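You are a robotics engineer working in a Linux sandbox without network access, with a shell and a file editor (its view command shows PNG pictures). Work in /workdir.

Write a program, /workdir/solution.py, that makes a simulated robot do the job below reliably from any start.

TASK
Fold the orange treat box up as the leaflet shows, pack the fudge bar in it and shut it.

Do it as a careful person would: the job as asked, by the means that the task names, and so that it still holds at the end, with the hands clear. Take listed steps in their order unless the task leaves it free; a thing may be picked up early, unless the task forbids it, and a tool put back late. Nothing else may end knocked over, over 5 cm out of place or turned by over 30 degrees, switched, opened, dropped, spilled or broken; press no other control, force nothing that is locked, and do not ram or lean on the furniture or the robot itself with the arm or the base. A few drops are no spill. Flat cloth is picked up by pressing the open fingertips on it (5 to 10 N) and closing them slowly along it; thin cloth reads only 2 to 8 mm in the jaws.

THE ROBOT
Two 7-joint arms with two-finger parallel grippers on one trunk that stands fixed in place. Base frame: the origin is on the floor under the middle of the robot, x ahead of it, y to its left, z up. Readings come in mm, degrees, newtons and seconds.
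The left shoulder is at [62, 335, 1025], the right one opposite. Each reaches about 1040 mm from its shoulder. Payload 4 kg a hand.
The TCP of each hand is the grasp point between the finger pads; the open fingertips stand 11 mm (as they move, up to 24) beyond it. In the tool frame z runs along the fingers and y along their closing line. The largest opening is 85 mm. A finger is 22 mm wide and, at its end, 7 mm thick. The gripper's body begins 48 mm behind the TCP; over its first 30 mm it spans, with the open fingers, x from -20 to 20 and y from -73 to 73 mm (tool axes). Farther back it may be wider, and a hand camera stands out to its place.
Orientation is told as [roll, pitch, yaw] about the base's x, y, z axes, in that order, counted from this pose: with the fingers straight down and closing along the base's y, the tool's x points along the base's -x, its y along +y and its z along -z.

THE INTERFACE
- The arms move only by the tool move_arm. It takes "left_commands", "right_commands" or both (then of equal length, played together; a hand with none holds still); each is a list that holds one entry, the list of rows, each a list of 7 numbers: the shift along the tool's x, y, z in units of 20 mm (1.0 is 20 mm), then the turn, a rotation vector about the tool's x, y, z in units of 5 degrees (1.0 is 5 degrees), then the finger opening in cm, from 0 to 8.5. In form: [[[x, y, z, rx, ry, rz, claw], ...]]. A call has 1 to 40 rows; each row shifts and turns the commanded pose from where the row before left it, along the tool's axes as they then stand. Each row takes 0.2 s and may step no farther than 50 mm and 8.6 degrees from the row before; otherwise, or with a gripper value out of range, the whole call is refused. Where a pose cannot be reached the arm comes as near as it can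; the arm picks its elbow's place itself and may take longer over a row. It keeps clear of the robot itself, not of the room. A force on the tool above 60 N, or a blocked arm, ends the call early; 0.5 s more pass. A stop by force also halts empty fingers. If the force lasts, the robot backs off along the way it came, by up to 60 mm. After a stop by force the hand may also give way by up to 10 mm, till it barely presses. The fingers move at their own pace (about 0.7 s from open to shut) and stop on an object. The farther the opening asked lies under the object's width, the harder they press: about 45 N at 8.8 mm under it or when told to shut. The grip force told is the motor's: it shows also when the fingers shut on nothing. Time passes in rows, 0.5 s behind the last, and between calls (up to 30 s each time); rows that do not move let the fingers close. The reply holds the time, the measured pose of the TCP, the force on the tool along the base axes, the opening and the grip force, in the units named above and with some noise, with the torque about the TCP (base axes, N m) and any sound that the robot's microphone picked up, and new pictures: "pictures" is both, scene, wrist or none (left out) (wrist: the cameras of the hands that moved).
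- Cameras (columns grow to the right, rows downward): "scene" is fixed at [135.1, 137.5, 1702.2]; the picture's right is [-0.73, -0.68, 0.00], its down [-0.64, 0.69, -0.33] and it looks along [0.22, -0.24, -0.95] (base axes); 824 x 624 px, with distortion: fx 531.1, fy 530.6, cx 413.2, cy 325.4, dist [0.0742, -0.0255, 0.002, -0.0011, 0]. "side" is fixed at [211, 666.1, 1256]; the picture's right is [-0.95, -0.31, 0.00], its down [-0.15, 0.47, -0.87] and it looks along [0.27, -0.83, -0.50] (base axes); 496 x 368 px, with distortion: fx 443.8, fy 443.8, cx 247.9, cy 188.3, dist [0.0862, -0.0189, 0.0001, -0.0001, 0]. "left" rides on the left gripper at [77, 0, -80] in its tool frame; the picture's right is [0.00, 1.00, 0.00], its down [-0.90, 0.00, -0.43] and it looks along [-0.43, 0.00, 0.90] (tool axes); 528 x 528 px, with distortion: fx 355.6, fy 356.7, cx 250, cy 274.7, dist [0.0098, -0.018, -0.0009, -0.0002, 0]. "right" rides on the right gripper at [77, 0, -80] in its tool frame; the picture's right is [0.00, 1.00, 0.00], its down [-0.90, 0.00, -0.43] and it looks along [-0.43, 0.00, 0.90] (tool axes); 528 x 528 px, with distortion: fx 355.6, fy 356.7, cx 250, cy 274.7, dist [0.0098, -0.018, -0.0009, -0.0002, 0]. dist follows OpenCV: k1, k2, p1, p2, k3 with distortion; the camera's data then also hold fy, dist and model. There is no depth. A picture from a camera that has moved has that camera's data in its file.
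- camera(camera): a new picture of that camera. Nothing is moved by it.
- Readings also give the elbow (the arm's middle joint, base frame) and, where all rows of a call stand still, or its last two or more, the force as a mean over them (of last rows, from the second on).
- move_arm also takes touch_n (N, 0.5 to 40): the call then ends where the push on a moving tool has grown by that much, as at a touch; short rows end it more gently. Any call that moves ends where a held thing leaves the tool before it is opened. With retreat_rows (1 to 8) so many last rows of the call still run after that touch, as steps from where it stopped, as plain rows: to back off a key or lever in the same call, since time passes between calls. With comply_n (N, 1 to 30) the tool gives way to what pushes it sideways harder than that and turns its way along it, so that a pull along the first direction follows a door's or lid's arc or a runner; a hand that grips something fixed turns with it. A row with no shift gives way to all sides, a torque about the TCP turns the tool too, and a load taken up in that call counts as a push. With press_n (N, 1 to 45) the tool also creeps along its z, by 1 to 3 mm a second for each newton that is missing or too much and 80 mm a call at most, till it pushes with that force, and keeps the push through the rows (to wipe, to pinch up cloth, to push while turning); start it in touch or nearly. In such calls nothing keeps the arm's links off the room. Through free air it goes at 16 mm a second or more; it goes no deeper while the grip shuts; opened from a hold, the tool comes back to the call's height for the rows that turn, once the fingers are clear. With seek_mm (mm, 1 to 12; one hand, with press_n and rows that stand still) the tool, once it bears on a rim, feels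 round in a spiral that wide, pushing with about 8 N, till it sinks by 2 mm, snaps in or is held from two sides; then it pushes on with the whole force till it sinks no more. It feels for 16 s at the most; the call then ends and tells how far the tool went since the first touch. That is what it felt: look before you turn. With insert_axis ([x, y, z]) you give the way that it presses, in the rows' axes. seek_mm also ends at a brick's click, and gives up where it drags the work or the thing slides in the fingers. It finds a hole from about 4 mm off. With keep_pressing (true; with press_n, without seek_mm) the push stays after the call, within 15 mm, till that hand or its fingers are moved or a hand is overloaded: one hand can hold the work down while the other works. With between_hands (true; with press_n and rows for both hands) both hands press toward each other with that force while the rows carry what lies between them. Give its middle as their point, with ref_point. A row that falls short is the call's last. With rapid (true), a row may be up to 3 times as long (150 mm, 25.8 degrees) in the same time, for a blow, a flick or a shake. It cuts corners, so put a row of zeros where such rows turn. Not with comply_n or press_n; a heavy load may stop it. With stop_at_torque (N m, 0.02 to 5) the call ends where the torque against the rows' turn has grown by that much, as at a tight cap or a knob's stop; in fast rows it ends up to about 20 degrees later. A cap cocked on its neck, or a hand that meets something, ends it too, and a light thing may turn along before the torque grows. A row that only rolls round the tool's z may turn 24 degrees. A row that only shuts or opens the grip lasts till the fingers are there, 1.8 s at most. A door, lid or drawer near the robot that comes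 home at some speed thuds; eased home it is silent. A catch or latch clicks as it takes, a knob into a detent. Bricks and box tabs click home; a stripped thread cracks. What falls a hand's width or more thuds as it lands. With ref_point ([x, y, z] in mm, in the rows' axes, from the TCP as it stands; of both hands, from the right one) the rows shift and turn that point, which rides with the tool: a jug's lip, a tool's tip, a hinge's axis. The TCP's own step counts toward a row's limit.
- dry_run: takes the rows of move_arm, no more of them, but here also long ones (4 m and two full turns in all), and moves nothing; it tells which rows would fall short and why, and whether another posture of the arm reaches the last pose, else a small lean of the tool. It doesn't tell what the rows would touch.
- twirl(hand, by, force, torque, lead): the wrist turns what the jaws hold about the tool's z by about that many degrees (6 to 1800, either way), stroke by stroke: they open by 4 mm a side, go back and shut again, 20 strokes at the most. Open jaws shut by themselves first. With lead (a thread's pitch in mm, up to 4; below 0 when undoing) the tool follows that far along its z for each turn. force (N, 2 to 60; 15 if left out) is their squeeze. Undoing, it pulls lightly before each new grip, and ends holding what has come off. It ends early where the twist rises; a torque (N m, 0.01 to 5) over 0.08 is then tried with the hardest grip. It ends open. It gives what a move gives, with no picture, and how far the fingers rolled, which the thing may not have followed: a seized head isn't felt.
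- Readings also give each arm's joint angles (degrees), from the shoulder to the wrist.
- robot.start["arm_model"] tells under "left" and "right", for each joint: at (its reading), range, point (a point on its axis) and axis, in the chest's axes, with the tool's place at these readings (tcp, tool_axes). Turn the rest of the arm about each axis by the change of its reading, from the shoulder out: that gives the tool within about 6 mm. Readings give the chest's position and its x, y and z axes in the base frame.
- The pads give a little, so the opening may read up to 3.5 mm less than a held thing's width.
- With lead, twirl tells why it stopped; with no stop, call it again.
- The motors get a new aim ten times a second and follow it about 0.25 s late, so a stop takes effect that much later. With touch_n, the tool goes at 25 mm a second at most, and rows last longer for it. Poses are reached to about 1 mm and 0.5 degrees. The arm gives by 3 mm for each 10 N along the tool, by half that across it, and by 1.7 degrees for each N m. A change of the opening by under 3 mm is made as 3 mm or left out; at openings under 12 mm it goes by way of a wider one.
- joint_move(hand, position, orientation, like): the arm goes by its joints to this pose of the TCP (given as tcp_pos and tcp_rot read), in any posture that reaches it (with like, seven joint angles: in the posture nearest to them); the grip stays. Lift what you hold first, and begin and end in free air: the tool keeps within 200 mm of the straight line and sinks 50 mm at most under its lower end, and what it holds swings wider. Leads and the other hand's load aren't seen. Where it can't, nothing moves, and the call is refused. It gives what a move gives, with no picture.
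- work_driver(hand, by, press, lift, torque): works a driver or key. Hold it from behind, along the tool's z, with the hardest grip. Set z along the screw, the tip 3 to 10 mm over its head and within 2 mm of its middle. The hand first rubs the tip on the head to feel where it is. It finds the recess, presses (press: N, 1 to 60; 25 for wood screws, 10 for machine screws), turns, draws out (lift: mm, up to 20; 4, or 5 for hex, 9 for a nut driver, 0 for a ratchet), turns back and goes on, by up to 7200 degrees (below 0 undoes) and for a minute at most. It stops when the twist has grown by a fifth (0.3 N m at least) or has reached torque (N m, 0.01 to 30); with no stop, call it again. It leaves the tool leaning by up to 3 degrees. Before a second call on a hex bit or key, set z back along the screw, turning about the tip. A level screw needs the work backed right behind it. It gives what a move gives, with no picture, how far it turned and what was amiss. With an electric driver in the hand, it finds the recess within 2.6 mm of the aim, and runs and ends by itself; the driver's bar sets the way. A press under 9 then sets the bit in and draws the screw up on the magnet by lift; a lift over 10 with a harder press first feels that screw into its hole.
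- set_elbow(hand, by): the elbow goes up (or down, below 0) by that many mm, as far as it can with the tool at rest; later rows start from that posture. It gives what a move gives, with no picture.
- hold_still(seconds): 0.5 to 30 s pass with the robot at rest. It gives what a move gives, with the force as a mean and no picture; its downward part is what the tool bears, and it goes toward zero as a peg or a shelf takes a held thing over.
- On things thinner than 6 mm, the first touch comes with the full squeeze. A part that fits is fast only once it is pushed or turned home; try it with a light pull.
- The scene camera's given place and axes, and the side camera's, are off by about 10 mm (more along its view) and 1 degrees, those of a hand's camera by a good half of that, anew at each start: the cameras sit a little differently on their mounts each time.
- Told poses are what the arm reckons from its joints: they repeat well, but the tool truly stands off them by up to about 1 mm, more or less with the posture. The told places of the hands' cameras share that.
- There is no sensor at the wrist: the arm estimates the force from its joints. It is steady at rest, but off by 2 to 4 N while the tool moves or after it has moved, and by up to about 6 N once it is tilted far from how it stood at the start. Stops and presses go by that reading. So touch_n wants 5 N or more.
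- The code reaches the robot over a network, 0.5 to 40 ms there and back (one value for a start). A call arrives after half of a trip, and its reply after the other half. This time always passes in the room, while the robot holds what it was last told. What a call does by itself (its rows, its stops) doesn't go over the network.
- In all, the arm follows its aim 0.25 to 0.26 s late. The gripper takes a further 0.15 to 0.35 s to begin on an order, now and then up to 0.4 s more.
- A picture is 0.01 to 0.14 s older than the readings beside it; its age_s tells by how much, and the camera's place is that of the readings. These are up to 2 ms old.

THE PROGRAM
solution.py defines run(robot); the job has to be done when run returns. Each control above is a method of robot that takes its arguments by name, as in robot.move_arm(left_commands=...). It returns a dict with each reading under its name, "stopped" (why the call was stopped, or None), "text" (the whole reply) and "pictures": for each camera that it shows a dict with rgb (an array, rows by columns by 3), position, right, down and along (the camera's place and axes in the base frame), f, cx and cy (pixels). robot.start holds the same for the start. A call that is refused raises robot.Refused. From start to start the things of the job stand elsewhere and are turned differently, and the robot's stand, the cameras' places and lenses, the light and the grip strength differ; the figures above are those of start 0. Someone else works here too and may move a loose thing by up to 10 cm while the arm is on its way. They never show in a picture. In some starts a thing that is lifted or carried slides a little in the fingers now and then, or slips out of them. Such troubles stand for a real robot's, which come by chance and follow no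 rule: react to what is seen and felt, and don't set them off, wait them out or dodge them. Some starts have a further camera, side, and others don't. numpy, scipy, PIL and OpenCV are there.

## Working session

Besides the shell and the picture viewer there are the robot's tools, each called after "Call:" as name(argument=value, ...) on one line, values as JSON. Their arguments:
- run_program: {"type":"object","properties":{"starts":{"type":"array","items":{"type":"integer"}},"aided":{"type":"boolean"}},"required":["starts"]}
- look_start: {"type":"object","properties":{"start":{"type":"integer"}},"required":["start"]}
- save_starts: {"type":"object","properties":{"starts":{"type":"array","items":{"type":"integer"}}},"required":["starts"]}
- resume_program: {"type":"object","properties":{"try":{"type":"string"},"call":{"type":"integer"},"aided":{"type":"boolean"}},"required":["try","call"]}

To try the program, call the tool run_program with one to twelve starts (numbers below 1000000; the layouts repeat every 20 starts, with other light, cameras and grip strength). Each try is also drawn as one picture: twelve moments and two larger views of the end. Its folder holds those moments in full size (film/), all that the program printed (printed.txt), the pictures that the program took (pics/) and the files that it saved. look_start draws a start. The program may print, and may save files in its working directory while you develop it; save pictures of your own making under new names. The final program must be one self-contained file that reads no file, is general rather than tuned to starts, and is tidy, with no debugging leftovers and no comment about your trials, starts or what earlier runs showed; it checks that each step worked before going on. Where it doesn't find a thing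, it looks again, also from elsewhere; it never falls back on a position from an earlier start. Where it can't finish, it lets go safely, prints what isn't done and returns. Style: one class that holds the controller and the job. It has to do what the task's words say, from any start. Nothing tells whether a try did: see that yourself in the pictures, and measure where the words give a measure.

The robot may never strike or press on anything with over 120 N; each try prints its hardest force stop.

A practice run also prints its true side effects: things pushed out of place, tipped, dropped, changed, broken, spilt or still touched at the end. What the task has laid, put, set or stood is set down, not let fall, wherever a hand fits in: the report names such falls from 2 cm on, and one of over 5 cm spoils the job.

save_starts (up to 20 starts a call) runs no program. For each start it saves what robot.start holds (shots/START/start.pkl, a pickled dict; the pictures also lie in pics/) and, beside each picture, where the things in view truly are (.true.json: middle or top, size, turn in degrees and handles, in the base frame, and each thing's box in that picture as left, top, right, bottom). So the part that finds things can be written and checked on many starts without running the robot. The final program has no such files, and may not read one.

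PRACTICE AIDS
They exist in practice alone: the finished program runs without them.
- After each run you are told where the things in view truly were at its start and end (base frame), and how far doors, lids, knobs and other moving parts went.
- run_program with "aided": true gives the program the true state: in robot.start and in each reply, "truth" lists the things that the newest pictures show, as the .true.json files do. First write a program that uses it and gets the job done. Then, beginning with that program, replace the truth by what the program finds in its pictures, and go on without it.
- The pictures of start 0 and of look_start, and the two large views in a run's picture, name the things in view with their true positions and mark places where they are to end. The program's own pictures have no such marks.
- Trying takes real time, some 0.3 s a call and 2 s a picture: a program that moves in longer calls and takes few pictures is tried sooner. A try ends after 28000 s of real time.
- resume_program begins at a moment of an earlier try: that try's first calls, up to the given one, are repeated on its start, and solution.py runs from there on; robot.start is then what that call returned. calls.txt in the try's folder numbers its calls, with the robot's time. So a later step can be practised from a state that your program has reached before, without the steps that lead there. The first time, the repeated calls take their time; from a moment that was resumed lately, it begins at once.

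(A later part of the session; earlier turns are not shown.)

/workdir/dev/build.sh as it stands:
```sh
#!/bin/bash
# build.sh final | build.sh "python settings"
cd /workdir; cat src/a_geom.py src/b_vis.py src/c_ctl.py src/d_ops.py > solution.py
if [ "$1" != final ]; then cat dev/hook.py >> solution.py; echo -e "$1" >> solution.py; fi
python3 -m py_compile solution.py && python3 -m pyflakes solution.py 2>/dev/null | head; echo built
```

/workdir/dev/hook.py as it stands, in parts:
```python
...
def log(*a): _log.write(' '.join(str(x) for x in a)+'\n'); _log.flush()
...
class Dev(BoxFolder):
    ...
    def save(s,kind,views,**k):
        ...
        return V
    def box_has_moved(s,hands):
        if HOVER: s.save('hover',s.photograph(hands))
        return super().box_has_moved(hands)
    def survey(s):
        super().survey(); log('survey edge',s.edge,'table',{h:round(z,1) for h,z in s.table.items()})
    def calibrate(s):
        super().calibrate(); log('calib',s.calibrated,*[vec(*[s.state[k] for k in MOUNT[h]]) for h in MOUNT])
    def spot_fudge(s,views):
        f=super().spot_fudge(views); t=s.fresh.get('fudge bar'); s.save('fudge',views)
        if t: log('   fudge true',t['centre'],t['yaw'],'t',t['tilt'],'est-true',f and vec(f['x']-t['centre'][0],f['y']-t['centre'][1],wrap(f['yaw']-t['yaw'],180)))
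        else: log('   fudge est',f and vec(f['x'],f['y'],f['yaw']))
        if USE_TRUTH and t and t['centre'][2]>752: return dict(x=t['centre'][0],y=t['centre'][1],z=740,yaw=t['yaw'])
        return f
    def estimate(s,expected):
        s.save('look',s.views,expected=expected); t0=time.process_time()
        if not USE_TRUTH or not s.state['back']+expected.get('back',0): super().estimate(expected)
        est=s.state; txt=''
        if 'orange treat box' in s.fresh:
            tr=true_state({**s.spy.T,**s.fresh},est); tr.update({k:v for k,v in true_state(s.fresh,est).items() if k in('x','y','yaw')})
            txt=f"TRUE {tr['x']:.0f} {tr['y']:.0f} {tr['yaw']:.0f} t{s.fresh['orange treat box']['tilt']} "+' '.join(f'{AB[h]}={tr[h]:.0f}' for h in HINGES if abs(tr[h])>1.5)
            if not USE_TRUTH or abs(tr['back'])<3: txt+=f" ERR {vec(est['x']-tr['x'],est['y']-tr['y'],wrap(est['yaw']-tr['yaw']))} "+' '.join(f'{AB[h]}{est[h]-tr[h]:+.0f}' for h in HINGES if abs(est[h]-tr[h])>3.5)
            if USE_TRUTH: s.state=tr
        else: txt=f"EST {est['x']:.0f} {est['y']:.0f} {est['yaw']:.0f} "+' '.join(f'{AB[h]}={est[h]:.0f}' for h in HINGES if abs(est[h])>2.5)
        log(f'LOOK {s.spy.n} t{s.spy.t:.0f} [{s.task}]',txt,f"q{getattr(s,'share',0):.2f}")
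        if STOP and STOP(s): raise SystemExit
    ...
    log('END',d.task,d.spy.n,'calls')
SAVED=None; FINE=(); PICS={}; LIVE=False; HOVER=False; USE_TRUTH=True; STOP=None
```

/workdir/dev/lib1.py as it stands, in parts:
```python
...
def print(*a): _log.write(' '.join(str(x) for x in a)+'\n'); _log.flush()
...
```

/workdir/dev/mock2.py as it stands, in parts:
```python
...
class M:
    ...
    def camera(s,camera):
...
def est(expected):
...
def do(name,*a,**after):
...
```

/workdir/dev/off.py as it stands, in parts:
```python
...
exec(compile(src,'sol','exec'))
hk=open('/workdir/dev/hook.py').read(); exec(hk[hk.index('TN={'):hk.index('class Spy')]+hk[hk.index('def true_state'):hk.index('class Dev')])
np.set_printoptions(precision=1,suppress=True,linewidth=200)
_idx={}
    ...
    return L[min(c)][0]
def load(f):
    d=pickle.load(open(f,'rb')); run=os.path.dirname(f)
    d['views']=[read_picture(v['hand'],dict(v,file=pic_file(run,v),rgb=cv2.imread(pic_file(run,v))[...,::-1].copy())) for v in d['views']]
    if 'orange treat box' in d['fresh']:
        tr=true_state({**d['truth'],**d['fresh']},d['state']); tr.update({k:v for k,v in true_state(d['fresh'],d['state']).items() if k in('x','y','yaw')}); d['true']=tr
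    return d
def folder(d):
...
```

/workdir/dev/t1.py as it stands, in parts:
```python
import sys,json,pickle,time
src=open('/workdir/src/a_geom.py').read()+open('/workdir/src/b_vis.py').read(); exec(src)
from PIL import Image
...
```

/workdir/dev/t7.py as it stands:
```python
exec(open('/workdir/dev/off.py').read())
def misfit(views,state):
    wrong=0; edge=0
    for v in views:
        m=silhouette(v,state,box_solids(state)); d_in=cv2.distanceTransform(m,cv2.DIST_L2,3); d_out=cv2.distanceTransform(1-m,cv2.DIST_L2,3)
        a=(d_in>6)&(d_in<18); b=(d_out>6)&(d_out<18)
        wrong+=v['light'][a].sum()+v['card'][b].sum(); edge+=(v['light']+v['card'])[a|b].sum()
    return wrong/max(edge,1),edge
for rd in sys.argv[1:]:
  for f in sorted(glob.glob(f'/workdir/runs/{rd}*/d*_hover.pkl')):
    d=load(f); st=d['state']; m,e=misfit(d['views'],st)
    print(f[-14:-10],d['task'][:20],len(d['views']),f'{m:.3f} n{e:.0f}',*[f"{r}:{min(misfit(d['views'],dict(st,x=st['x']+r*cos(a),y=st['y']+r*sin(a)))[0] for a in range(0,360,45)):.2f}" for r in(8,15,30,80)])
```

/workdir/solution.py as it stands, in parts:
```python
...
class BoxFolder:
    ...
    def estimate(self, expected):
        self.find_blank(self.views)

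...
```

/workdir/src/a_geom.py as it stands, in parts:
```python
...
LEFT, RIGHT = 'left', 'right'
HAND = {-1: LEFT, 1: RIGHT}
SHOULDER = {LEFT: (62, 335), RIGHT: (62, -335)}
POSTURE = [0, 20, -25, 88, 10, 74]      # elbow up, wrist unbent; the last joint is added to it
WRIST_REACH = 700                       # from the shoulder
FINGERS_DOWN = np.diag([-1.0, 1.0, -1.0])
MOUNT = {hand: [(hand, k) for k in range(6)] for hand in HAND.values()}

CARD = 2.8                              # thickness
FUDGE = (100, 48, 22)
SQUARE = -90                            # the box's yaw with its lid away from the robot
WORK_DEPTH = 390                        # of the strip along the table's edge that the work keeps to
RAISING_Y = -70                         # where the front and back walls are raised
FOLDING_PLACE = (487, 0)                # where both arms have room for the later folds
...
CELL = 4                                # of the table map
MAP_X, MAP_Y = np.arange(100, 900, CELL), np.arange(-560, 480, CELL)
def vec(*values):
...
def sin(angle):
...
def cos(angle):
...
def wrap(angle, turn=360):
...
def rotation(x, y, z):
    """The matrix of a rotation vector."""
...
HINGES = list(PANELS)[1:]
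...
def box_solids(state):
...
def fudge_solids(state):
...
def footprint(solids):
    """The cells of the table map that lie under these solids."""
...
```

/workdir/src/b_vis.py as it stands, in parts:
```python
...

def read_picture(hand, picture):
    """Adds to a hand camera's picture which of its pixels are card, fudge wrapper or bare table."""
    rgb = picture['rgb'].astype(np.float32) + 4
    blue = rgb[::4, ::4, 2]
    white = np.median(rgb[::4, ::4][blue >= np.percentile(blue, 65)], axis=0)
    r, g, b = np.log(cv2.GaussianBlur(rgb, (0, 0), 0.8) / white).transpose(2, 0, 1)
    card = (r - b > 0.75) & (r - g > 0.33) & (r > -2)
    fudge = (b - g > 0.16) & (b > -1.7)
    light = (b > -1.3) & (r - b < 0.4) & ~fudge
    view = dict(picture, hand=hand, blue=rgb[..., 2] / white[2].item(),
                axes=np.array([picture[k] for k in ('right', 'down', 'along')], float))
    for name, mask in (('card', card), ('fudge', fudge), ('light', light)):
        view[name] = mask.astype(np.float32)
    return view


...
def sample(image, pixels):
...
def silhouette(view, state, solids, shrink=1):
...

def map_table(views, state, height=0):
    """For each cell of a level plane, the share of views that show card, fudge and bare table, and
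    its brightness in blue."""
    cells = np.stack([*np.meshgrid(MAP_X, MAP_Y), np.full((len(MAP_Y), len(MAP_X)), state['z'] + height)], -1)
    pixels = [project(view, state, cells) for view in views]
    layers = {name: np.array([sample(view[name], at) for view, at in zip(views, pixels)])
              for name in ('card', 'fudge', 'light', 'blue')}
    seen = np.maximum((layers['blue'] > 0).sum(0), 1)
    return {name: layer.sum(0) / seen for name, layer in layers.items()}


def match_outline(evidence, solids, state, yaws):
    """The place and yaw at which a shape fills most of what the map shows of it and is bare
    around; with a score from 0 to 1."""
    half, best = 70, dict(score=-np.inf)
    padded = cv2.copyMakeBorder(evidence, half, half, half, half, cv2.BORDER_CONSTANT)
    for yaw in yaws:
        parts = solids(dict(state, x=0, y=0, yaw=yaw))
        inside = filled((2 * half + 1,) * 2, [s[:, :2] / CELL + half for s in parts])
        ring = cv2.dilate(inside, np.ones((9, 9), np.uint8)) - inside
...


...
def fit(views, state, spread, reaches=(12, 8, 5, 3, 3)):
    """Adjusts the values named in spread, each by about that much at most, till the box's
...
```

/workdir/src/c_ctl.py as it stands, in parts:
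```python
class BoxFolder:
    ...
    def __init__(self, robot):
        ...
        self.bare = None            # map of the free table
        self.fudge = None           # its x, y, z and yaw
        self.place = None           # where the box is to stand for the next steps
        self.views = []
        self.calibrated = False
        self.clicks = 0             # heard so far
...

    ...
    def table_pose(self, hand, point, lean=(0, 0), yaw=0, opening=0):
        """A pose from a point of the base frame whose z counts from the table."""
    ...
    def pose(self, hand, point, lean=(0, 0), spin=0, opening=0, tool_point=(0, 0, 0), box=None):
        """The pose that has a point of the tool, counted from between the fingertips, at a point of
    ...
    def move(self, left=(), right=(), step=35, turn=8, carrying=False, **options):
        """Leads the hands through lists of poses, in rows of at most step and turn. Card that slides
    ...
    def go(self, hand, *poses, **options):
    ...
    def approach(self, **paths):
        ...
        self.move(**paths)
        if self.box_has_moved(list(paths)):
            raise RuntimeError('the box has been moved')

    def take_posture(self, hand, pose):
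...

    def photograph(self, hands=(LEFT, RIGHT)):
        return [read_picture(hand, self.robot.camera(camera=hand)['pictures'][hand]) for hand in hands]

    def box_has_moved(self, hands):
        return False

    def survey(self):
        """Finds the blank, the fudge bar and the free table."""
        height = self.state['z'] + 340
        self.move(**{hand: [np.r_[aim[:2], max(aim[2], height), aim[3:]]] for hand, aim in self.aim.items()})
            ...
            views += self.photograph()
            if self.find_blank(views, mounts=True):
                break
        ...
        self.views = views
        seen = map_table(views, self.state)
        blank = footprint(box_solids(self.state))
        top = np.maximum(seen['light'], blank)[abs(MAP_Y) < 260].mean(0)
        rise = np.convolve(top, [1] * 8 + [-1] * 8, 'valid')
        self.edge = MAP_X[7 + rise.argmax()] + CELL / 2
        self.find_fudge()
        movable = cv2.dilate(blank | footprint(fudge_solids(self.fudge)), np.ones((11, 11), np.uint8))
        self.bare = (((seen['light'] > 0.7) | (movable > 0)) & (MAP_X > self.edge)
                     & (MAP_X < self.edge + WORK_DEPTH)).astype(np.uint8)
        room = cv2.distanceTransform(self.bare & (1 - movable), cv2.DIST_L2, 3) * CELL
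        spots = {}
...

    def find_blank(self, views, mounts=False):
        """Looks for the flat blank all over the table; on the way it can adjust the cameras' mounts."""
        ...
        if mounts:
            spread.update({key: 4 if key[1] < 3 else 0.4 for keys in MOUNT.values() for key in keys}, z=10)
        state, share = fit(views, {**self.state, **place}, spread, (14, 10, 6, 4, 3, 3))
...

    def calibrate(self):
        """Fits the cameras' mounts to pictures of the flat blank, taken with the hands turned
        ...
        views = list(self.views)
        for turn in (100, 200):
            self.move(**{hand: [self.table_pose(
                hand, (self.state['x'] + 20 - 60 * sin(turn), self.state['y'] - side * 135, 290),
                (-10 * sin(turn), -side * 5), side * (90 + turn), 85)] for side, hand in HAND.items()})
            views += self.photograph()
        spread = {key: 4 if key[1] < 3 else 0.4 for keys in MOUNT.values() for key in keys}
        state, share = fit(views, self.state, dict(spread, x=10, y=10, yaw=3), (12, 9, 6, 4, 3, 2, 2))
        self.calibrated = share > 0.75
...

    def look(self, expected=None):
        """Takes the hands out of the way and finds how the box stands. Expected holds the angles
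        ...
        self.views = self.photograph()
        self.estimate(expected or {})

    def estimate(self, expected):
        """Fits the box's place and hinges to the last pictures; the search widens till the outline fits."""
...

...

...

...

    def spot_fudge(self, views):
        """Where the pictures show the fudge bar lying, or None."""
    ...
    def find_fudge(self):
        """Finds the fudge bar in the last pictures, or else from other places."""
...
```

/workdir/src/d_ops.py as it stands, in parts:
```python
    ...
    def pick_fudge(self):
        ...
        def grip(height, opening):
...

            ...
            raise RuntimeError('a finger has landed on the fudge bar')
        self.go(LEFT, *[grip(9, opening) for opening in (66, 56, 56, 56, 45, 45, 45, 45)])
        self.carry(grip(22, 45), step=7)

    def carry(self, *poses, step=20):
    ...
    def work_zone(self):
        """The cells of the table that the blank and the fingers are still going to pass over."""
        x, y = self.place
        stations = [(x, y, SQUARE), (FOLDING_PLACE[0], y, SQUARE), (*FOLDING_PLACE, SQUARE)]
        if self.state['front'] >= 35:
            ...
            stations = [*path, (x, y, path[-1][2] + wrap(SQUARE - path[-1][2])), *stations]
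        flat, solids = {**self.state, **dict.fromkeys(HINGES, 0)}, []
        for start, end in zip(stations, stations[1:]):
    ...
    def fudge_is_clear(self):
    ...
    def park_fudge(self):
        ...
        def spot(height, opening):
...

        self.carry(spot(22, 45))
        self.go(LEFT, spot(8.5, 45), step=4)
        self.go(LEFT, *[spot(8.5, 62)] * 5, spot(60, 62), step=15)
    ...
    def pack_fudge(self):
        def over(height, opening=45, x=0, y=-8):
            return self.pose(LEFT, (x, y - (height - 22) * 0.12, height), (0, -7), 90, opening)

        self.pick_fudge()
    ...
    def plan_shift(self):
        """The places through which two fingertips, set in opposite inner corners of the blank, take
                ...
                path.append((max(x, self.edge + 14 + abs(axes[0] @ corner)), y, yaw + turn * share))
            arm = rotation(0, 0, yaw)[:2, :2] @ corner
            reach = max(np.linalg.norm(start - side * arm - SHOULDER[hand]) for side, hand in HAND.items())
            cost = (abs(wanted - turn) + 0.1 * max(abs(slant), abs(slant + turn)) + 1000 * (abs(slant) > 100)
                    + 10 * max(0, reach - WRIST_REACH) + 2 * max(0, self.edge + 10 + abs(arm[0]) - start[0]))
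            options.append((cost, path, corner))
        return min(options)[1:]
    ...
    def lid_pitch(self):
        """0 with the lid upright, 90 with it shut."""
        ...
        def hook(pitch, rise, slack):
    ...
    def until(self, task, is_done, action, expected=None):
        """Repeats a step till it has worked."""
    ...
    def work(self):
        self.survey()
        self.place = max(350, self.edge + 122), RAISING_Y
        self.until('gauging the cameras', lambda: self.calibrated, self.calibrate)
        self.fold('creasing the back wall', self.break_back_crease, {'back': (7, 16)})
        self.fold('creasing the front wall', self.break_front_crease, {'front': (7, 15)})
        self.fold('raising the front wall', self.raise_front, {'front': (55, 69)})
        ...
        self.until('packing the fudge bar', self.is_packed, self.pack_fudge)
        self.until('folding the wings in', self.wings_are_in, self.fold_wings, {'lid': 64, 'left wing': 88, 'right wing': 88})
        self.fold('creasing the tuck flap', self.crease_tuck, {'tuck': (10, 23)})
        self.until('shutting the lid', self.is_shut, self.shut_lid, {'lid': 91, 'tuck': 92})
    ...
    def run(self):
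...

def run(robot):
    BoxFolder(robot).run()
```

View /workdir/pics/m.png

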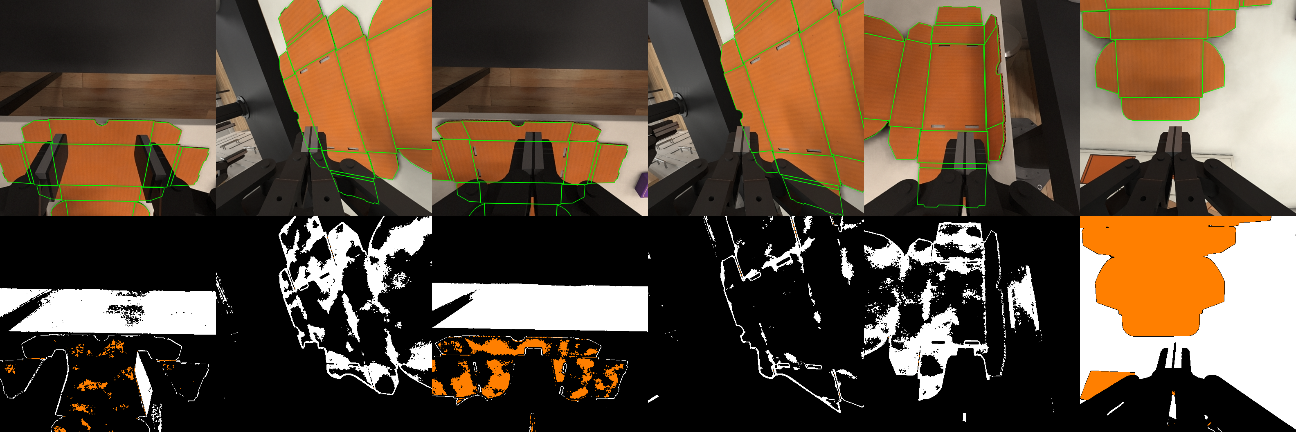

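```bash
cd /workdir && python3 - <<'EOF'
p='/workdir/src/b_vis.py'; s=open(p).read()
a=s.index("def read_picture"); b=s.index("    r, g, b = np.log")
s=s[:a]+'''def table_colour(picture):
    """The colour of the table in a picture that shows much of it."""
    rgb = picture['rgb'][::4, ::4].astype(np.float32) + 4
    return np.median(rgb[rgb[..., 2] >= np.percentile(rgb[..., 2], 65)], axis=0)


def read_picture(hand, picture, white):
    """Adds to a hand camera's picture which of its pixels are card, fudge wrapper or bare table."""
    rgb = picture['rgb'].astype(np.float32) + 4
'''+s[b:]
s=s.replace('''def map_table(''','''def misfit(views, state):
    """The share of a band along the box's silhouette that shows table inside it or card outside."""
    wrong = seen = 0
    for view in views:
        mask = silhouette(view, state, box_solids(state))
        inside, outside = (abs(cv2.distanceTransform(part, cv2.DIST_L2, 3) - 12) < 6 for part in (mask, 1 - mask))
        wrong += view['light'][inside].sum() + view['card'][outside].sum()
        seen += (view['light'] + view['card'])[inside | outside].sum()
    return wrong / max(seen, 3000)


def map_table(''')
open(p,'w').write(s)
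p='/workdir/src/c_ctl.py'; s=open(p).read()
a=s.index("    def photograph"); b=s.index("    def survey")
s=s[:a]+'''    def photograph(self, hands=(LEFT, RIGHT)):
        pictures = {hand: self.robot.camera(camera=hand)['pictures'][hand] for hand in hands}
        return [read_picture(hand, picture, self.white.setdefault(hand, table_colour(picture)))
                for hand, picture in pictures.items()]

    def box_has_moved(self, hands):
        return misfit(self.photograph(hands), self.state) > 0.16

'''+s[b:]
s=s.replace("        self.views = []\n","        self.white = {}             # the table's colour in each camera\n        self.views = []\n")
open(p,'w').write(s)
p='/workdir/dev/off.py'; s=open(p).read()
s=s.replace("def load(f):","""def white(run,hand):
    if (run,hand) not in _idx:
        f=[f for f in sorted(glob.glob(f'{run}/pics/*{hand}.png')) if not os.path.basename(f).startswith('000')][0]; _idx[run,hand]=table_colour(dict(rgb=cv2.imread(f)[...,::-1]))
    return _idx[run,hand]
def load(f):""").replace("[...,::-1].copy())) for v in d['views']]","[...,::-1].copy()),white(run,v['hand'])) for v in d['views']]")
open(p,'w').write(s)
p='/workdir/dev/t7.py'; s=open(p).read()
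s=s[:s.index("def misfit")]+'''for rd in sys.argv[1:]:
  out=[]
  for f in sorted(glob.glob(f'/workdir/runs/{rd}*/d*_hover.pkl')):
    d=load(f); st=d['state']; m=misfit(d['views'],st)
    out.append(f"{d['task'][:6]} {100*m:.0f}/"+'/'.join(f"{100*min(misfit(d['views'],dict(st,x=st['x']+r*cos(a),y=st['y']+r*sin(a))) for a in range(0,360,45)):.0f}" for r in(15,30,80)))
  print(rd,'; '.join(out))
'''
open(p,'w').write(s)
EOF
python3 dev/t7.py 046_start2 042 046_start3 046_start0; python3 dev/t3.py 046_start2
```

```text
046_start2 turnin 8/23/32/41; creasi 2/24/33/33; creasi 1/16/25/36; raisin 1/11/17/34; raisin 0/18/30/41; slidin 0/11/18/29; foldin 2/17/28/39; foldin 3/21/28/43; curlin 3/17/26/38; creasi 3/21/31/39; curlin 2/19/26/41; creasi 1/23/30/42; lockin 1/21/33/43; lockin 4/22/29/37; foldin 0/18/22/22; creasi 4/20/24/38; shutti 3/17/20/34
042 turnin 9/18/33/36; creasi 2/20/31/33; creasi 2/16/23/34; raisin 3/14/21/33; raisin 0/18/32/41; slidin 0/11/20/30; foldin 1/18/29/38; foldin 4/19/27/42; curlin 2/19/26/39; creasi 4/20/31/40; curlin 1/19/27/40; creasi 2/22/31/36; lockin 2/21/33/44; lockin 5/21/29/39; foldin 0/16/20/24; foldin 0/17/21/24; foldin 0/17/21/25; foldin 0/17/21/24
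046_start3 turnin 12/23/35/35; turnin 11/22/34/32; turnin 11/21/33/32; turnin 12/23/30/34; turnin 12/23/30/34
046_start0 turnin 3/23/30/37; turnin 4/21/29/35; turnin 3/22/29/36; turnin 3/21/29/37; turnin 4/21/29/37
046_start2/d006 setting the fudge bar  q1.00 0.2s [2.4 6.6 0.4] 
046_start2/d009 turning the blank q0.95 0.2s [2.7 6.7 0.1] 
046_start2/d066 shutting the lid q0.97 1.1s [-0.3  0.4  0.1] lid-10 rw-10
22 looks
```

```bash
cd /workdir && python3 - <<'EOF'
p='/workdir/src/c_ctl.py'; s=open(p).read()
s=s.replace('''        if self.box_has_moved(list(paths)):
            raise RuntimeError('the box has been moved')
''','''        place = vec(self.state['x'], self.state['y'], self.state['yaw'])
        if np.linalg.norm(place - self.doubted) > 6 and self.box_has_moved(list(paths)):
            self.doubted = place
            raise RuntimeError('the box is not where it was seen')
''')
s=s.replace("self.state) > 0.16","self.state) > 0.11")
s=s.replace("        self.views = []\n","        self.views = []\n        self.doubted = vec(0, 0, 0)   # the box's place when a picture last seemed to belie it\n")
a=s.index("        seen = map_table(views, self.state)\n        blank"); b=s.index("        room = cv2.distanceTransform(self.bare &")
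s=s[:a]+'''        seen = map_table(views, self.state)
        blank = footprint(box_solids(self.state))
        lines = abs(MAP_Y) < 300
        top = np.median(np.maximum(seen['blue'], 0.6 * blank)[lines], axis=0)
        self.edge = MAP_X[3 + np.convolve(np.minimum(top, 0.8), [1] * 4 + [-1] * 4, 'valid')[:80].argmax()] + CELL / 2
        self.find_fudge()
        movable = cv2.dilate(blank | footprint(fudge_solids(self.fudge)), np.ones((11, 11), np.uint8))
        self.bare = (((seen['blue'] > 0.5) & (seen['card'] < 0.2) | (movable > 0)) & (MAP_X > self.edge)
                     & (MAP_X < self.edge + WORK_DEPTH)).astype(np.uint8)
'''+s[b:]
s=s.replace('''        for turn in (100, 200):
            self.move(**{hand: [self.table_pose(
                hand, (self.state['x'] + 20 - 60 * sin(turn), self.state['y'] - side * 135, 290),
''','''        x, y = np.clip(np.vstack(box_solids(self.state)).mean(0)[:2], (380, -140), (460, -30))
        for turn in (100, 200):
            self.move(**{hand: [self.table_pose(
                hand, (x - 60 * sin(turn), y - side * 135, 290),
''')
s=s.replace('''        spread = {key: 4 if key[1] < 3 else 0.4 for keys in MOUNT.values() for key in keys}
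        state, share = fit(views, self.state, dict(spread, x=10, y=10, yaw=3), (12, 9, 6, 4, 3, 2, 2))''','''        state, share = fit(views, self.state, dict(MOUNT_SPREAD, x=10, y=10, yaw=3), (16, 12, 9, 6, 4, 3, 2, 2))''')
s=s.replace("spread.update({key: 4 if key[1] < 3 else 0.4 for keys in MOUNT.values() for key in keys}, z=10)","spread.update(MOUNT_SPREAD, z=10)")
s=s.replace('''        self.estimate(expected or {})
''','''        if not self.calibrated:
            self.find_blank(self.views, mounts=True)
            return
        self.estimate(expected or {})
        if self.lid_pitch() > 75:       # only from behind does a gap under the lid show
            self.go(LEFT, self.pose(LEFT, (-20, 95, 160), (0, 0), 180, 85))
            self.views += self.photograph([LEFT])
            self.estimate({'lid': self.state['lid']})
''')
open(p,'w').write(s)

p='/workdir/src/a_geom.py'; s=open(p).read()
s=s.replace("for hand in HAND.values()}\n\nCARD","for hand in HAND.values()}\nMOUNT_SPREAD = {key: spread for keys in MOUNT.values() for key, spread in zip(keys, (4, 4, 8, 0.4, 0.4, 0.4))}\n\nCARD")
s=s.replace("WORK_DEPTH = 390 ","WORK_DEPTH = 400 ")
s=s.replace("WRIST_REACH = 700                       # from the shoulder","WRIST_REACH = (290, 700)                # least and most, from the shoulder")
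open(p,'w').write(s)

p='/workdir/src/d_ops.py'; s=open(p).read()
s=s.replace('''        self.go(LEFT, *[grip(9, opening) for opening in (66, 56, 56, 56, 45, 45, 45, 45)])
        self.carry(grip(22, 45), step=7)
''','''        self.go(LEFT, *[grip(9, opening) for opening in (66, 58, 55, 52) for _ in range(2)])
        for self.hold in (45, 44, 43, 42):
            self.go(LEFT, *[grip(9, self.hold + 3.5)] * 3, *[grip(9, self.hold)] * 4)
            if self.reply['left_grasp_force'] > 2.6:
                break
        self.carry(grip(22, self.hold), step=7)
''')
s=s.replace("self.carry(spot(22, 45))\n        self.go(LEFT, spot(8.5, 45), step=4)","self.carry(spot(22, self.hold))\n        self.go(LEFT, spot(8.5, self.hold), step=4)")
s=s.replace('''        def over(height, opening=45, x=0, y=-8):
            return self.pose(LEFT, (x, y - (height - 22) * 0.12, height), (0, -7), 90, opening)
''','''        def over(height, opening=None, x=0, y=-8):
            return self.pose(LEFT, (x, y - (height - 22) * 0.12, height), (0, -7), 90, opening or self.hold)
''')
a=s.index("        x, y = self.place\n"); b=s.index("        flat, solids =")
s=s[:a]+'''        stations = [(self.state['x'], self.state['y'], self.state['yaw'])]
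        if self.state['front'] < 35:
            stations = [*self.plan_shift()[0], (*self.place, SQUARE)]
        stations += [(FOLDING_PLACE[0], stations[-1][1], SQUARE), (*FOLDING_PLACE, SQUARE)]
'''+s[b:]
s=s.replace('''            arm = rotation(0, 0, yaw)[:2, :2] @ corner
            reach = max(np.linalg.norm(start - side * arm - SHOULDER[hand]) for side, hand in HAND.items())
            cost = (abs(wanted - turn) + 0.1 * max(abs(slant), abs(slant + turn)) + 1000 * (abs(slant) > 100)
                    + 10 * max(0, reach - WRIST_REACH) + 2 * max(0, self.edge + 10 + abs(arm[0]) - start[0]))
''','''            arms = [rotation(0, 0, place[2])[:2, :2] @ corner for place in path]
            reaches = vec(*(np.linalg.norm(place[:2] - side * arm - SHOULDER[hand])
                            for place, arm in zip(path, arms) for side, hand in HAND.items()))
            cost = (abs(wanted - turn) + 0.1 * max(abs(slant), abs(slant + turn)) + 1000 * (abs(slant) > 100)
                    + 2 * abs(reaches - reaches.clip(*WRIST_REACH)).max()
                    + 2 * max(0, self.edge + 10 + abs(arms[0][0]) - start[0]))
''')
s=s.replace('''        self.place = max(350, self.edge + 122), RAISING_Y
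        self.until('gauging the cameras', lambda: self.calibrated, self.calibrate)
''','''        self.until('gauging the cameras', lambda: self.calibrated, self.calibrate)
        self.place = max(345, self.edge + 122), RAISING_Y
''')
s=s.replace("{'lid': 64, 'left wing': 88, 'right wing': 88})","\n                   {'lid': 64, 'tuck': 0, 'left wing': 88, 'right wing': 88})").replace("self.fold_wings, \n","self.fold_wings,\n")
open(p,'w').write(s)

p='/workdir/dev/hook.py'; s=open(p).read()
a=s.index("    def box_has_moved"); b=s.index("    def survey")
s=s[:a]+'''    def box_has_moved(s,hands):
        V=s.photograph(hands); m=misfit(V,s.state)
        if HOVER or m>0.08: s.save('hover',V)
        b=s.fresh.get('orange treat box')
        if m>0.08 or b and np.hypot(b['centre'][0]-s.state['x'],b['centre'][1]-s.state['y'])>4: log('   HOVER misfit',round(m,2),b and b['centre'])
        return m>0.11
'''+s[b:]
a=s.index("    def estimate"); b=s.index("        est=s.state;")
s=s[:a]+'''    def look(s,expected=None):
        old=dict(s.state); super().look(expected); new=s.state; s.state=old; s.save('look',s.views,expected=expected or {}); s.state=new
'''+s[b:]
s=s.replace("if not USE_TRUTH or abs(tr['back'])<3: txt+=f\" ERR {vec(est['x']-tr['x'],est['y']-tr['y'],wrap(est['yaw']-tr['yaw']))} \"+' '.join(f'{AB[h]}{est[h]-tr[h]:+.0f}' for h in HINGES if abs(est[h]-tr[h])>3.5)",
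 "txt+=f\" ERR {vec(est['x']-tr['x'],est['y']-tr['y'],wrap(est['yaw']-tr['yaw']))} \"+' '.join(f'{AB[h]}{est[h]-tr[h]:+.0f}' for h in HINGES if abs(est[h]-tr[h])>(4 if h in('front','back','lid','tuck') else 10))")
s=s.replace("for h in HINGES if abs(tr[h])>1.5)","for h in HINGES if abs(tr[h]-s.last.get(h,0))>2.5); s.last=tr").replace("s.k=0;","s.k=0; s.last={};")
s=s.replace("USE_TRUTH=True; STOP","USE_TRUTH=False; STOP")
s=s.replace("        if t: log('   fudge true'","        if t and f and max(abs(f['x']-t['centre'][0]),abs(f['y']-t['centre'][1]),abs(wrap(f['yaw']-t['yaw'],180)),t['tilt'])<4 and t['centre']==s.lastf: pass\n        elif t: s.lastf=t['centre']; log('   fudge true'").replace("s.k=0;","s.k=0; s.lastf=None;")
s=s.replace("        else: log('   fudge est'","        elif f: log('   fudge est'")
s=s.replace("def run(robot):\n    d=Dev(robot)","def print(*a): log('PRINT',*a); __builtins__['print'](*a) if isinstance(__builtins__,dict) else __builtins__.print(*a)\ndef run(robot):\n    d=Dev(robot)")
open(p,'w').write(s)
EOF
sed -i "s/        self.fudge = None           # its x, y, z and yaw/&\n        self.hold = None            # the opening at which the fingers hold it gently/" src/c_ctl.py
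cat > dev/t2.py <<'EOF'
exec(open('/workdir/dev/off.py').read())
import re
code=open('/workdir/src/c_ctl.py').read(); code=code[code.index("        seen = map_table(views, self.state)\n        blank"):code.index("        self.find_fudge()")]
import textwrap
for f in sorted(glob.glob('/workdir/runs/04[26]*/d001_fudge.pkl')):
    d=load(f); self=folder(d); views=d['views']; exec(textwrap.dedent(code)); print(f[14:25],self.edge,end='; ')
EOF
python3 dev/t2.py; dev/build.sh "STOP=lambda s: s.state['back']>7"; cat dev/mock2.py | head -30
```

```text
042_start1/ 246.0; 046_start0/ 190.0; 046_start2/ 246.0; 046_start3/ 238.0; 046_start5/ 294.0; built
"calls every step against a kinematic stand-in with drawn pictures; reports gaps between the hands and low parts"
import sys,os,numpy as np,cv2
os.makedirs('/tmp/mock',exist_ok=True); os.chdir('/tmp/mock')
exec(''.join(open(f'/workdir/src/{f}.py').read() for f in('a_geom','b_vis','c_ctl','d_ops')))
def spheres(p,R,wd):
    w=wd/2;t=tip_length(wd);S=[]
    for s in(-1,1):
        for x in(-6,6): S+=[(x,s*(w+5),t-d,5.5) for d in(6,16,26,36)]
        k=np.array([s*(w+22),t-50]);e=np.array([s*(55+w*.15),-65-w*.5])
        S+=[(0,s*(w+8),t-44,13)]+[(x,*(k+(e-k)*u),9) for u in(0,.33,.66,1) for x in(-8,8)]
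    S+=[(0,0,-68,22),(0,-22,-80,22),(0,22,-80,22),(0,0,-120,39),(0,0,-150,39),(0,0,-190,40),(0,0,-230,44),(0,0,-270,48),(0,0,-310,52),(-42,0,-94,16),(-42,0,-112,16),(80,0,-100,22),(55,0,-115,8)]+[(60,y,-155,22) for y in(-28,0,28)]
    S=np.array(S); return p+S[:,:3]@R.T,S[:,3]
W=dict.fromkeys([*HINGES,*MOUNT[LEFT],*MOUNT[RIGHT]],0.); W.update(x=427,y=-117,z=740,yaw=-173); FU=dict(x=400,y=120,z=740,yaw=30)
class M:
    class Refused(Exception): pass
    def __init__(s):
        s.p={'left':vec(490,260,1000),'right':vec(490,-200,1000)}; s.R={h:FINGERS_DOWN.copy() for h in s.p}; s.w={h:85 for h in s.p}; s.stop=None; s.gap=999; s.low=999; s.rows=0; s.start=s.rep()
    def rep(s):
        d=dict(time=0,stopped=s.stop,text='',pictures={}); s.stop=None
        for h in s.p: d.update({h+'_tcp_pos':s.p[h].copy(),h+'_tcp_rot':Rotation.from_matrix(s.R[h]@FINGERS_DOWN).as_euler('xyz',degrees=True),h+'_width':s.w[h],h+'_wrist_force':np.zeros(3),h+'_moment':np.zeros(3),h+'_grasp_force':3,h+'_joint angles':[0,20,-25,88,10,74,0]})
        return d
    def camera(s,camera):
        R=s.R[camera]; A=np.array([[0,1,0],[-.903,0,-.4296],[-.4296,0,.903]])@R.T
        v=dict(position=s.p[camera]+R@vec(77,0,-80),right=A[0],down=A[1],along=A[2],f=355.6,fy=356.7,cx=250,cy=274.7,dist=np.zeros(5)); u=dict(v,hand=camera,axes=A,blue=np.zeros((528,528)))
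        im=np.full((528,528,3),(90,60,40),np.uint8); g=np.array([[[x+a,y+b,740] for a in(0,100) for b in(0,100)] for x in range(230,900,100) for y in range(-400,500,100)])
        im[silhouette(u,W,list(g))>0]=200; im[silhouette(u,W,box_solids(W))>0]=(200,110,40); im[silhouette(u,W,fudge_solids(FU))>0]=(110,60,170)
        return dict(s.rep(),pictures={camera:dict(v,rgb=im)})
    def hold_still(s,**k): return s.rep()
    def joint_move(s,hand,position,orientation,like): s.p[hand]=vec(*position); s.R[hand]=Rotation.from_euler('xyz',orientation,degrees=True).as_matrix()@FINGERS_DOWN; return s.rep()
    def move_arm(s,left_commands=None,right_commands=None,**k):
```

```bash
cd /workdir && python3 - <<'EOF'
p='/workdir/src/c_ctl.py'; s=open(p).read()
s=s.replace("if self.find_blank(views, mounts=True):","if self.find_blank(views, z=10):").replace("self.find_blank(self.views, mounts=True)","self.find_blank(self.views)")
a=s.index("    def find_blank"); b=s.index("    def calibrate")
s=s[:a]+'''    def find_blank(self, views, **spread):
        """Looks for the flat blank all over the table, and roughly fits the cameras' mounts to it."""
        seen = map_table(views, self.state)
        score, place = match_outline(seen['card'] - seen['light'], box_solids, self.state, range(-180, 180, 5))
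        state, share = fit(views, {**self.state, **place}, dict(MOUNT_SPREAD, x=20, y=20, yaw=8, **spread),
                           (14, 10, 6, 4, 3, 3))
        found = score > 1 and share > 0.6
        if found:
            self.state = state
        return found

'''+s[b:]
open(p,'w').write(s)
EOF
cat > dev/t9.py <<'EOF'
exec(open('/workdir/dev/off.py').read())
for f in sorted(glob.glob('/workdir/runs/04[26]*/d001_fudge.pkl')):
    d=load(f); s=folder(d); seen=map_table(d['views'],s.state); print(round(match_outline(seen['card']-seen['light'],box_solids,s.state,range(-180,180,5))[0],2),s.find_blank(d['views'],z=10),s.spot_fudge(d['views']) is not None,round(match_outline(map_table(d['views'],s.state,18)['fudge'],fudge_solids,s.state,range(-90,90,15))[0],2),end='; ')
EOF
python3 dev/t9.py; echo; tail -28 dev/mock2.py | cut -c1-250 | head -40
```

```text
        C={h:c[0] for h,c in(('left',left_commands),('right',right_commands)) if c}
        for i in range(len(next(iter(C.values())))):
            s.rows+=1
            for h in C:
                r=np.array(C[h][i]); assert np.linalg.norm(r[:3])*20<=50 and (np.linalg.norm(r[3:6])*5<=8.6 or np.abs(r[:5]).max()<1e-6) and 0<=r[6]<=8.5,r
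                s.p[h]=s.p[h]+s.R[h]@r[:3]*20; s.R[h]=s.R[h]@rotation(*r[3:6]*5); s.w[h]=r[6]*10
            (P,a),(Q,b)=[spheres(s.p[h]+(0,0,max(0,742-(s.p[h]+s.R[h][:,2]*tip_length(s.w[h]))[2])),s.R[h],s.w[h]) for h in s.p]
            g=(np.linalg.norm(P[:,None]-Q[None],axis=2)-a[:,None]-b[None]).min()
            if g<s.gap:
                f=sys._getframe(1)
                while f.f_code.co_name in('go','move','carry','approach'): f=f.f_back
                s.gap=g; s.where=f'{f.f_code.co_name}:{f.f_lineno-f.f_code.co_firstlineno}'
            s.low=min(s.low,(P[:,2]-a)[a>6].min()-740,(Q[:,2]-b)[b>6].min()-740)
            if 'touch_n' in k and min((s.p[h]+s.R[h][:,2]*tip_length(s.w[h]))[2] for h in C)<742: s.stop='touch'; break
        return s.rep()
m=M(); J=BoxFolder(m)
def est(expected):
    if '-v' in sys.argv: BoxFolder.estimate(J,expected)
    J.state.update({k:W[k] for k in[*HINGES,'x','y','yaw']})
J.estimate=est
def do(name,*a,**after):
    m.gap=m.low=999; m.rows=0; m.where=''; getattr(J,name)(*a); W.update({k.replace('_',' '):v for k,v in after.items()}); J.look({k.replace('_',' '):v for k,v in after.items() if k.replace('_',' ') in HINGES}); print(f'{name}{a or ""} gap {m.gap:.0f
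do('survey'); print(J.edge,J.fudge,J.fudge_is_clear()); do('park_fudge'); FU.update(J.fudge); FU.update(x=350,y=220); J.fudge.update(FU)
do('shift_blank',x=352,y=-70,yaw=-90); do('calibrate'); do('break_back_crease',back=16); do('break_front_crease',front=15); do('raise_front',front=69); do('raise_back',back=65); do('drag_tray',x=487,y=0)
do('fold_ears',1,right_front_ear=88,right_back_ear=88,front=53,back=48); do('fold_ears',-1,left_front_ear=88,left_back_ear=88)
do('curl_side',1,right_inner=45); do('crease_side',1,right_outer=29,right_top=36,right_inner=21); do('curl_side',-1,left_inner=45); do('crease_side',-1,left_outer=29,left_top=36,left_inner=21)
do('lock_side',1,right_outer=90,right_top=90,right_inner=90,front=88,back=88); do('lock_side',-1,left_outer=90,left_top=90,left_inner=90); do('pack_fudge'); FU.update(x=487,y=0,yaw=90,z=743)
do('fold_wings',lid=65,left_wing=88,right_wing=88); do('crease_tuck',tuck=23); do('shut_lid',lid=92,tuck=90); J.let_go(); print()Traceback (most recent call last):
  File "/workdir/dev/t9.py", line 3, in <module>
    d=load(f); s=folder(d); seen=map_table(d['views'],s.state); print(round(match_outline(seen['card']-seen['light'],box_solids,s.state,range(-180,180,5))[0],2),s.find_blank(d['views'],z=10),s.spot_fudge(d['views']) is not None,round(match_outline(map_table(d['views'],s.state,18)['fudge'],fudge_solids,s.state,range(-90,90,15))[0],2),end='; ')
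                                                                            ~~~~~~~~~~~~~^^^^^^^^^^^^^^^^^^^^^^^^^^^^^^^^^^^^^^^^^^^^^^^^^^^^^^^^^^^^^^^^^
  File "sol", line 262, in match_outline
cv2.error: OpenCV(4.12.0) /io/opencv/modules/imgproc/src/templmatch.cpp:1168: error: (-215:Assertion failed) (depth == CV_8U || depth == CV_32F) && type == _templ.type() && _img.dims() <= 2 in function 'matchTemplate'
```

```bash
cd /workdir && python3 - <<'EOF'
p='/workdir/src/b_vis.py'; s=open(p).read()
a=s.index("    layers = {name: np.array([sample"); b=s.index("def match_outline")
s=s[:a]+'''    votes = {name: sum(sample(view[name], at) for view, at in zip(views, pixels))
             for name in ('card', 'fudge', 'light')}
    shares = {name: count / np.maximum(sum(votes.values()), 1) for name, count in votes.items()}
    blue = np.array([sample(view['blue'], at) for view, at in zip(views, pixels)])
    return dict(shares, blue=blue.sum(0) / np.maximum((blue > 0).sum(0), 1))


'''+s[b:]
open(p,'w').write(s)
p='/workdir/dev/mock2.py'; s=open(p).read()
s=s.replace("do('survey'); print(J.edge,J.fudge,J.fudge_is_clear());","do('survey'); do('calibrate'); J.place=(350,-70); print(J.edge,J.calibrated,J.fudge_is_clear());").replace("yaw=-90); do('calibrate');","yaw=-90);").replace("do('drag_tray'","J.place=FOLDING_PLACE; do('drag_tray'")
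open(p,'w').write(s)
EOF
python3 dev/t9.py; echo; python3 dev/t2.py; echo; python3 dev/mock2.py | cut -c1-1500; dev/build.sh ""
```

```text
1.85 True True 0.72; 1.79 True True 0.74; 1.82 True True 0.74; 1.9 True True 0.79; 1.76 True True 0.8; 
042_start1/ 246.0; 046_start0/ 190.0; 046_start2/ 246.0; 046_start3/ 238.0; 046_start5/ 294.0; 
survey gap 190@withdraw:8 low 33 rows 50 | calibrate gap 86@calibrate:6 low 292 rows 33 | 230.0 True False
park_fudge gap 170@withdraw:8 low 35 rows 75 | shift_blank gap 137@withdraw:8 low 33 rows 77 | break_back_crease gap 88@withdraw:8 low 17 rows 93 | break_front_crease gap 56@break_front_crease:9 low 17 rows 81 | raise_front gap 48@raise_front:15 low 17 rows 91 | raise_back gap 61@raise_back:17 low 20 rows 102 | drag_tray gap 73@drag_tray:9 low 47 rows 62 | fold_ears(1,) gap 99@fold_ears:19 low 25 rows 113 | fold_ears(-1,) gap 99@fold_ears:19 low 25 rows 113 | curl_side(1,) gap 91@curl_side:17 low 27 rows 87 | crease_side(1,) gap 36@crease_side:23 low 28 rows 122 | curl_side(-1,) gap 91@curl_side:17 low 27 rows 87 | crease_side(-1,) gap 36@crease_side:23 low 28 rows 122 | lock_side(1,) gap 44@lock_side:34 low 33 rows 152 | lock_side(-1,) gap 44@lock_side:34 low 33 rows 134 | pack_fudge gap 148@pack_fudge:8 low 36 rows 106 | fold_wings gap 10@fold_wings:23 low 85 rows 144 | crease_tuck gap 31@crease_tuck:8 low 57 rows 89 | shut_lid gap 11@shut_lid:16 low 63 rows 129 | 
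built
```

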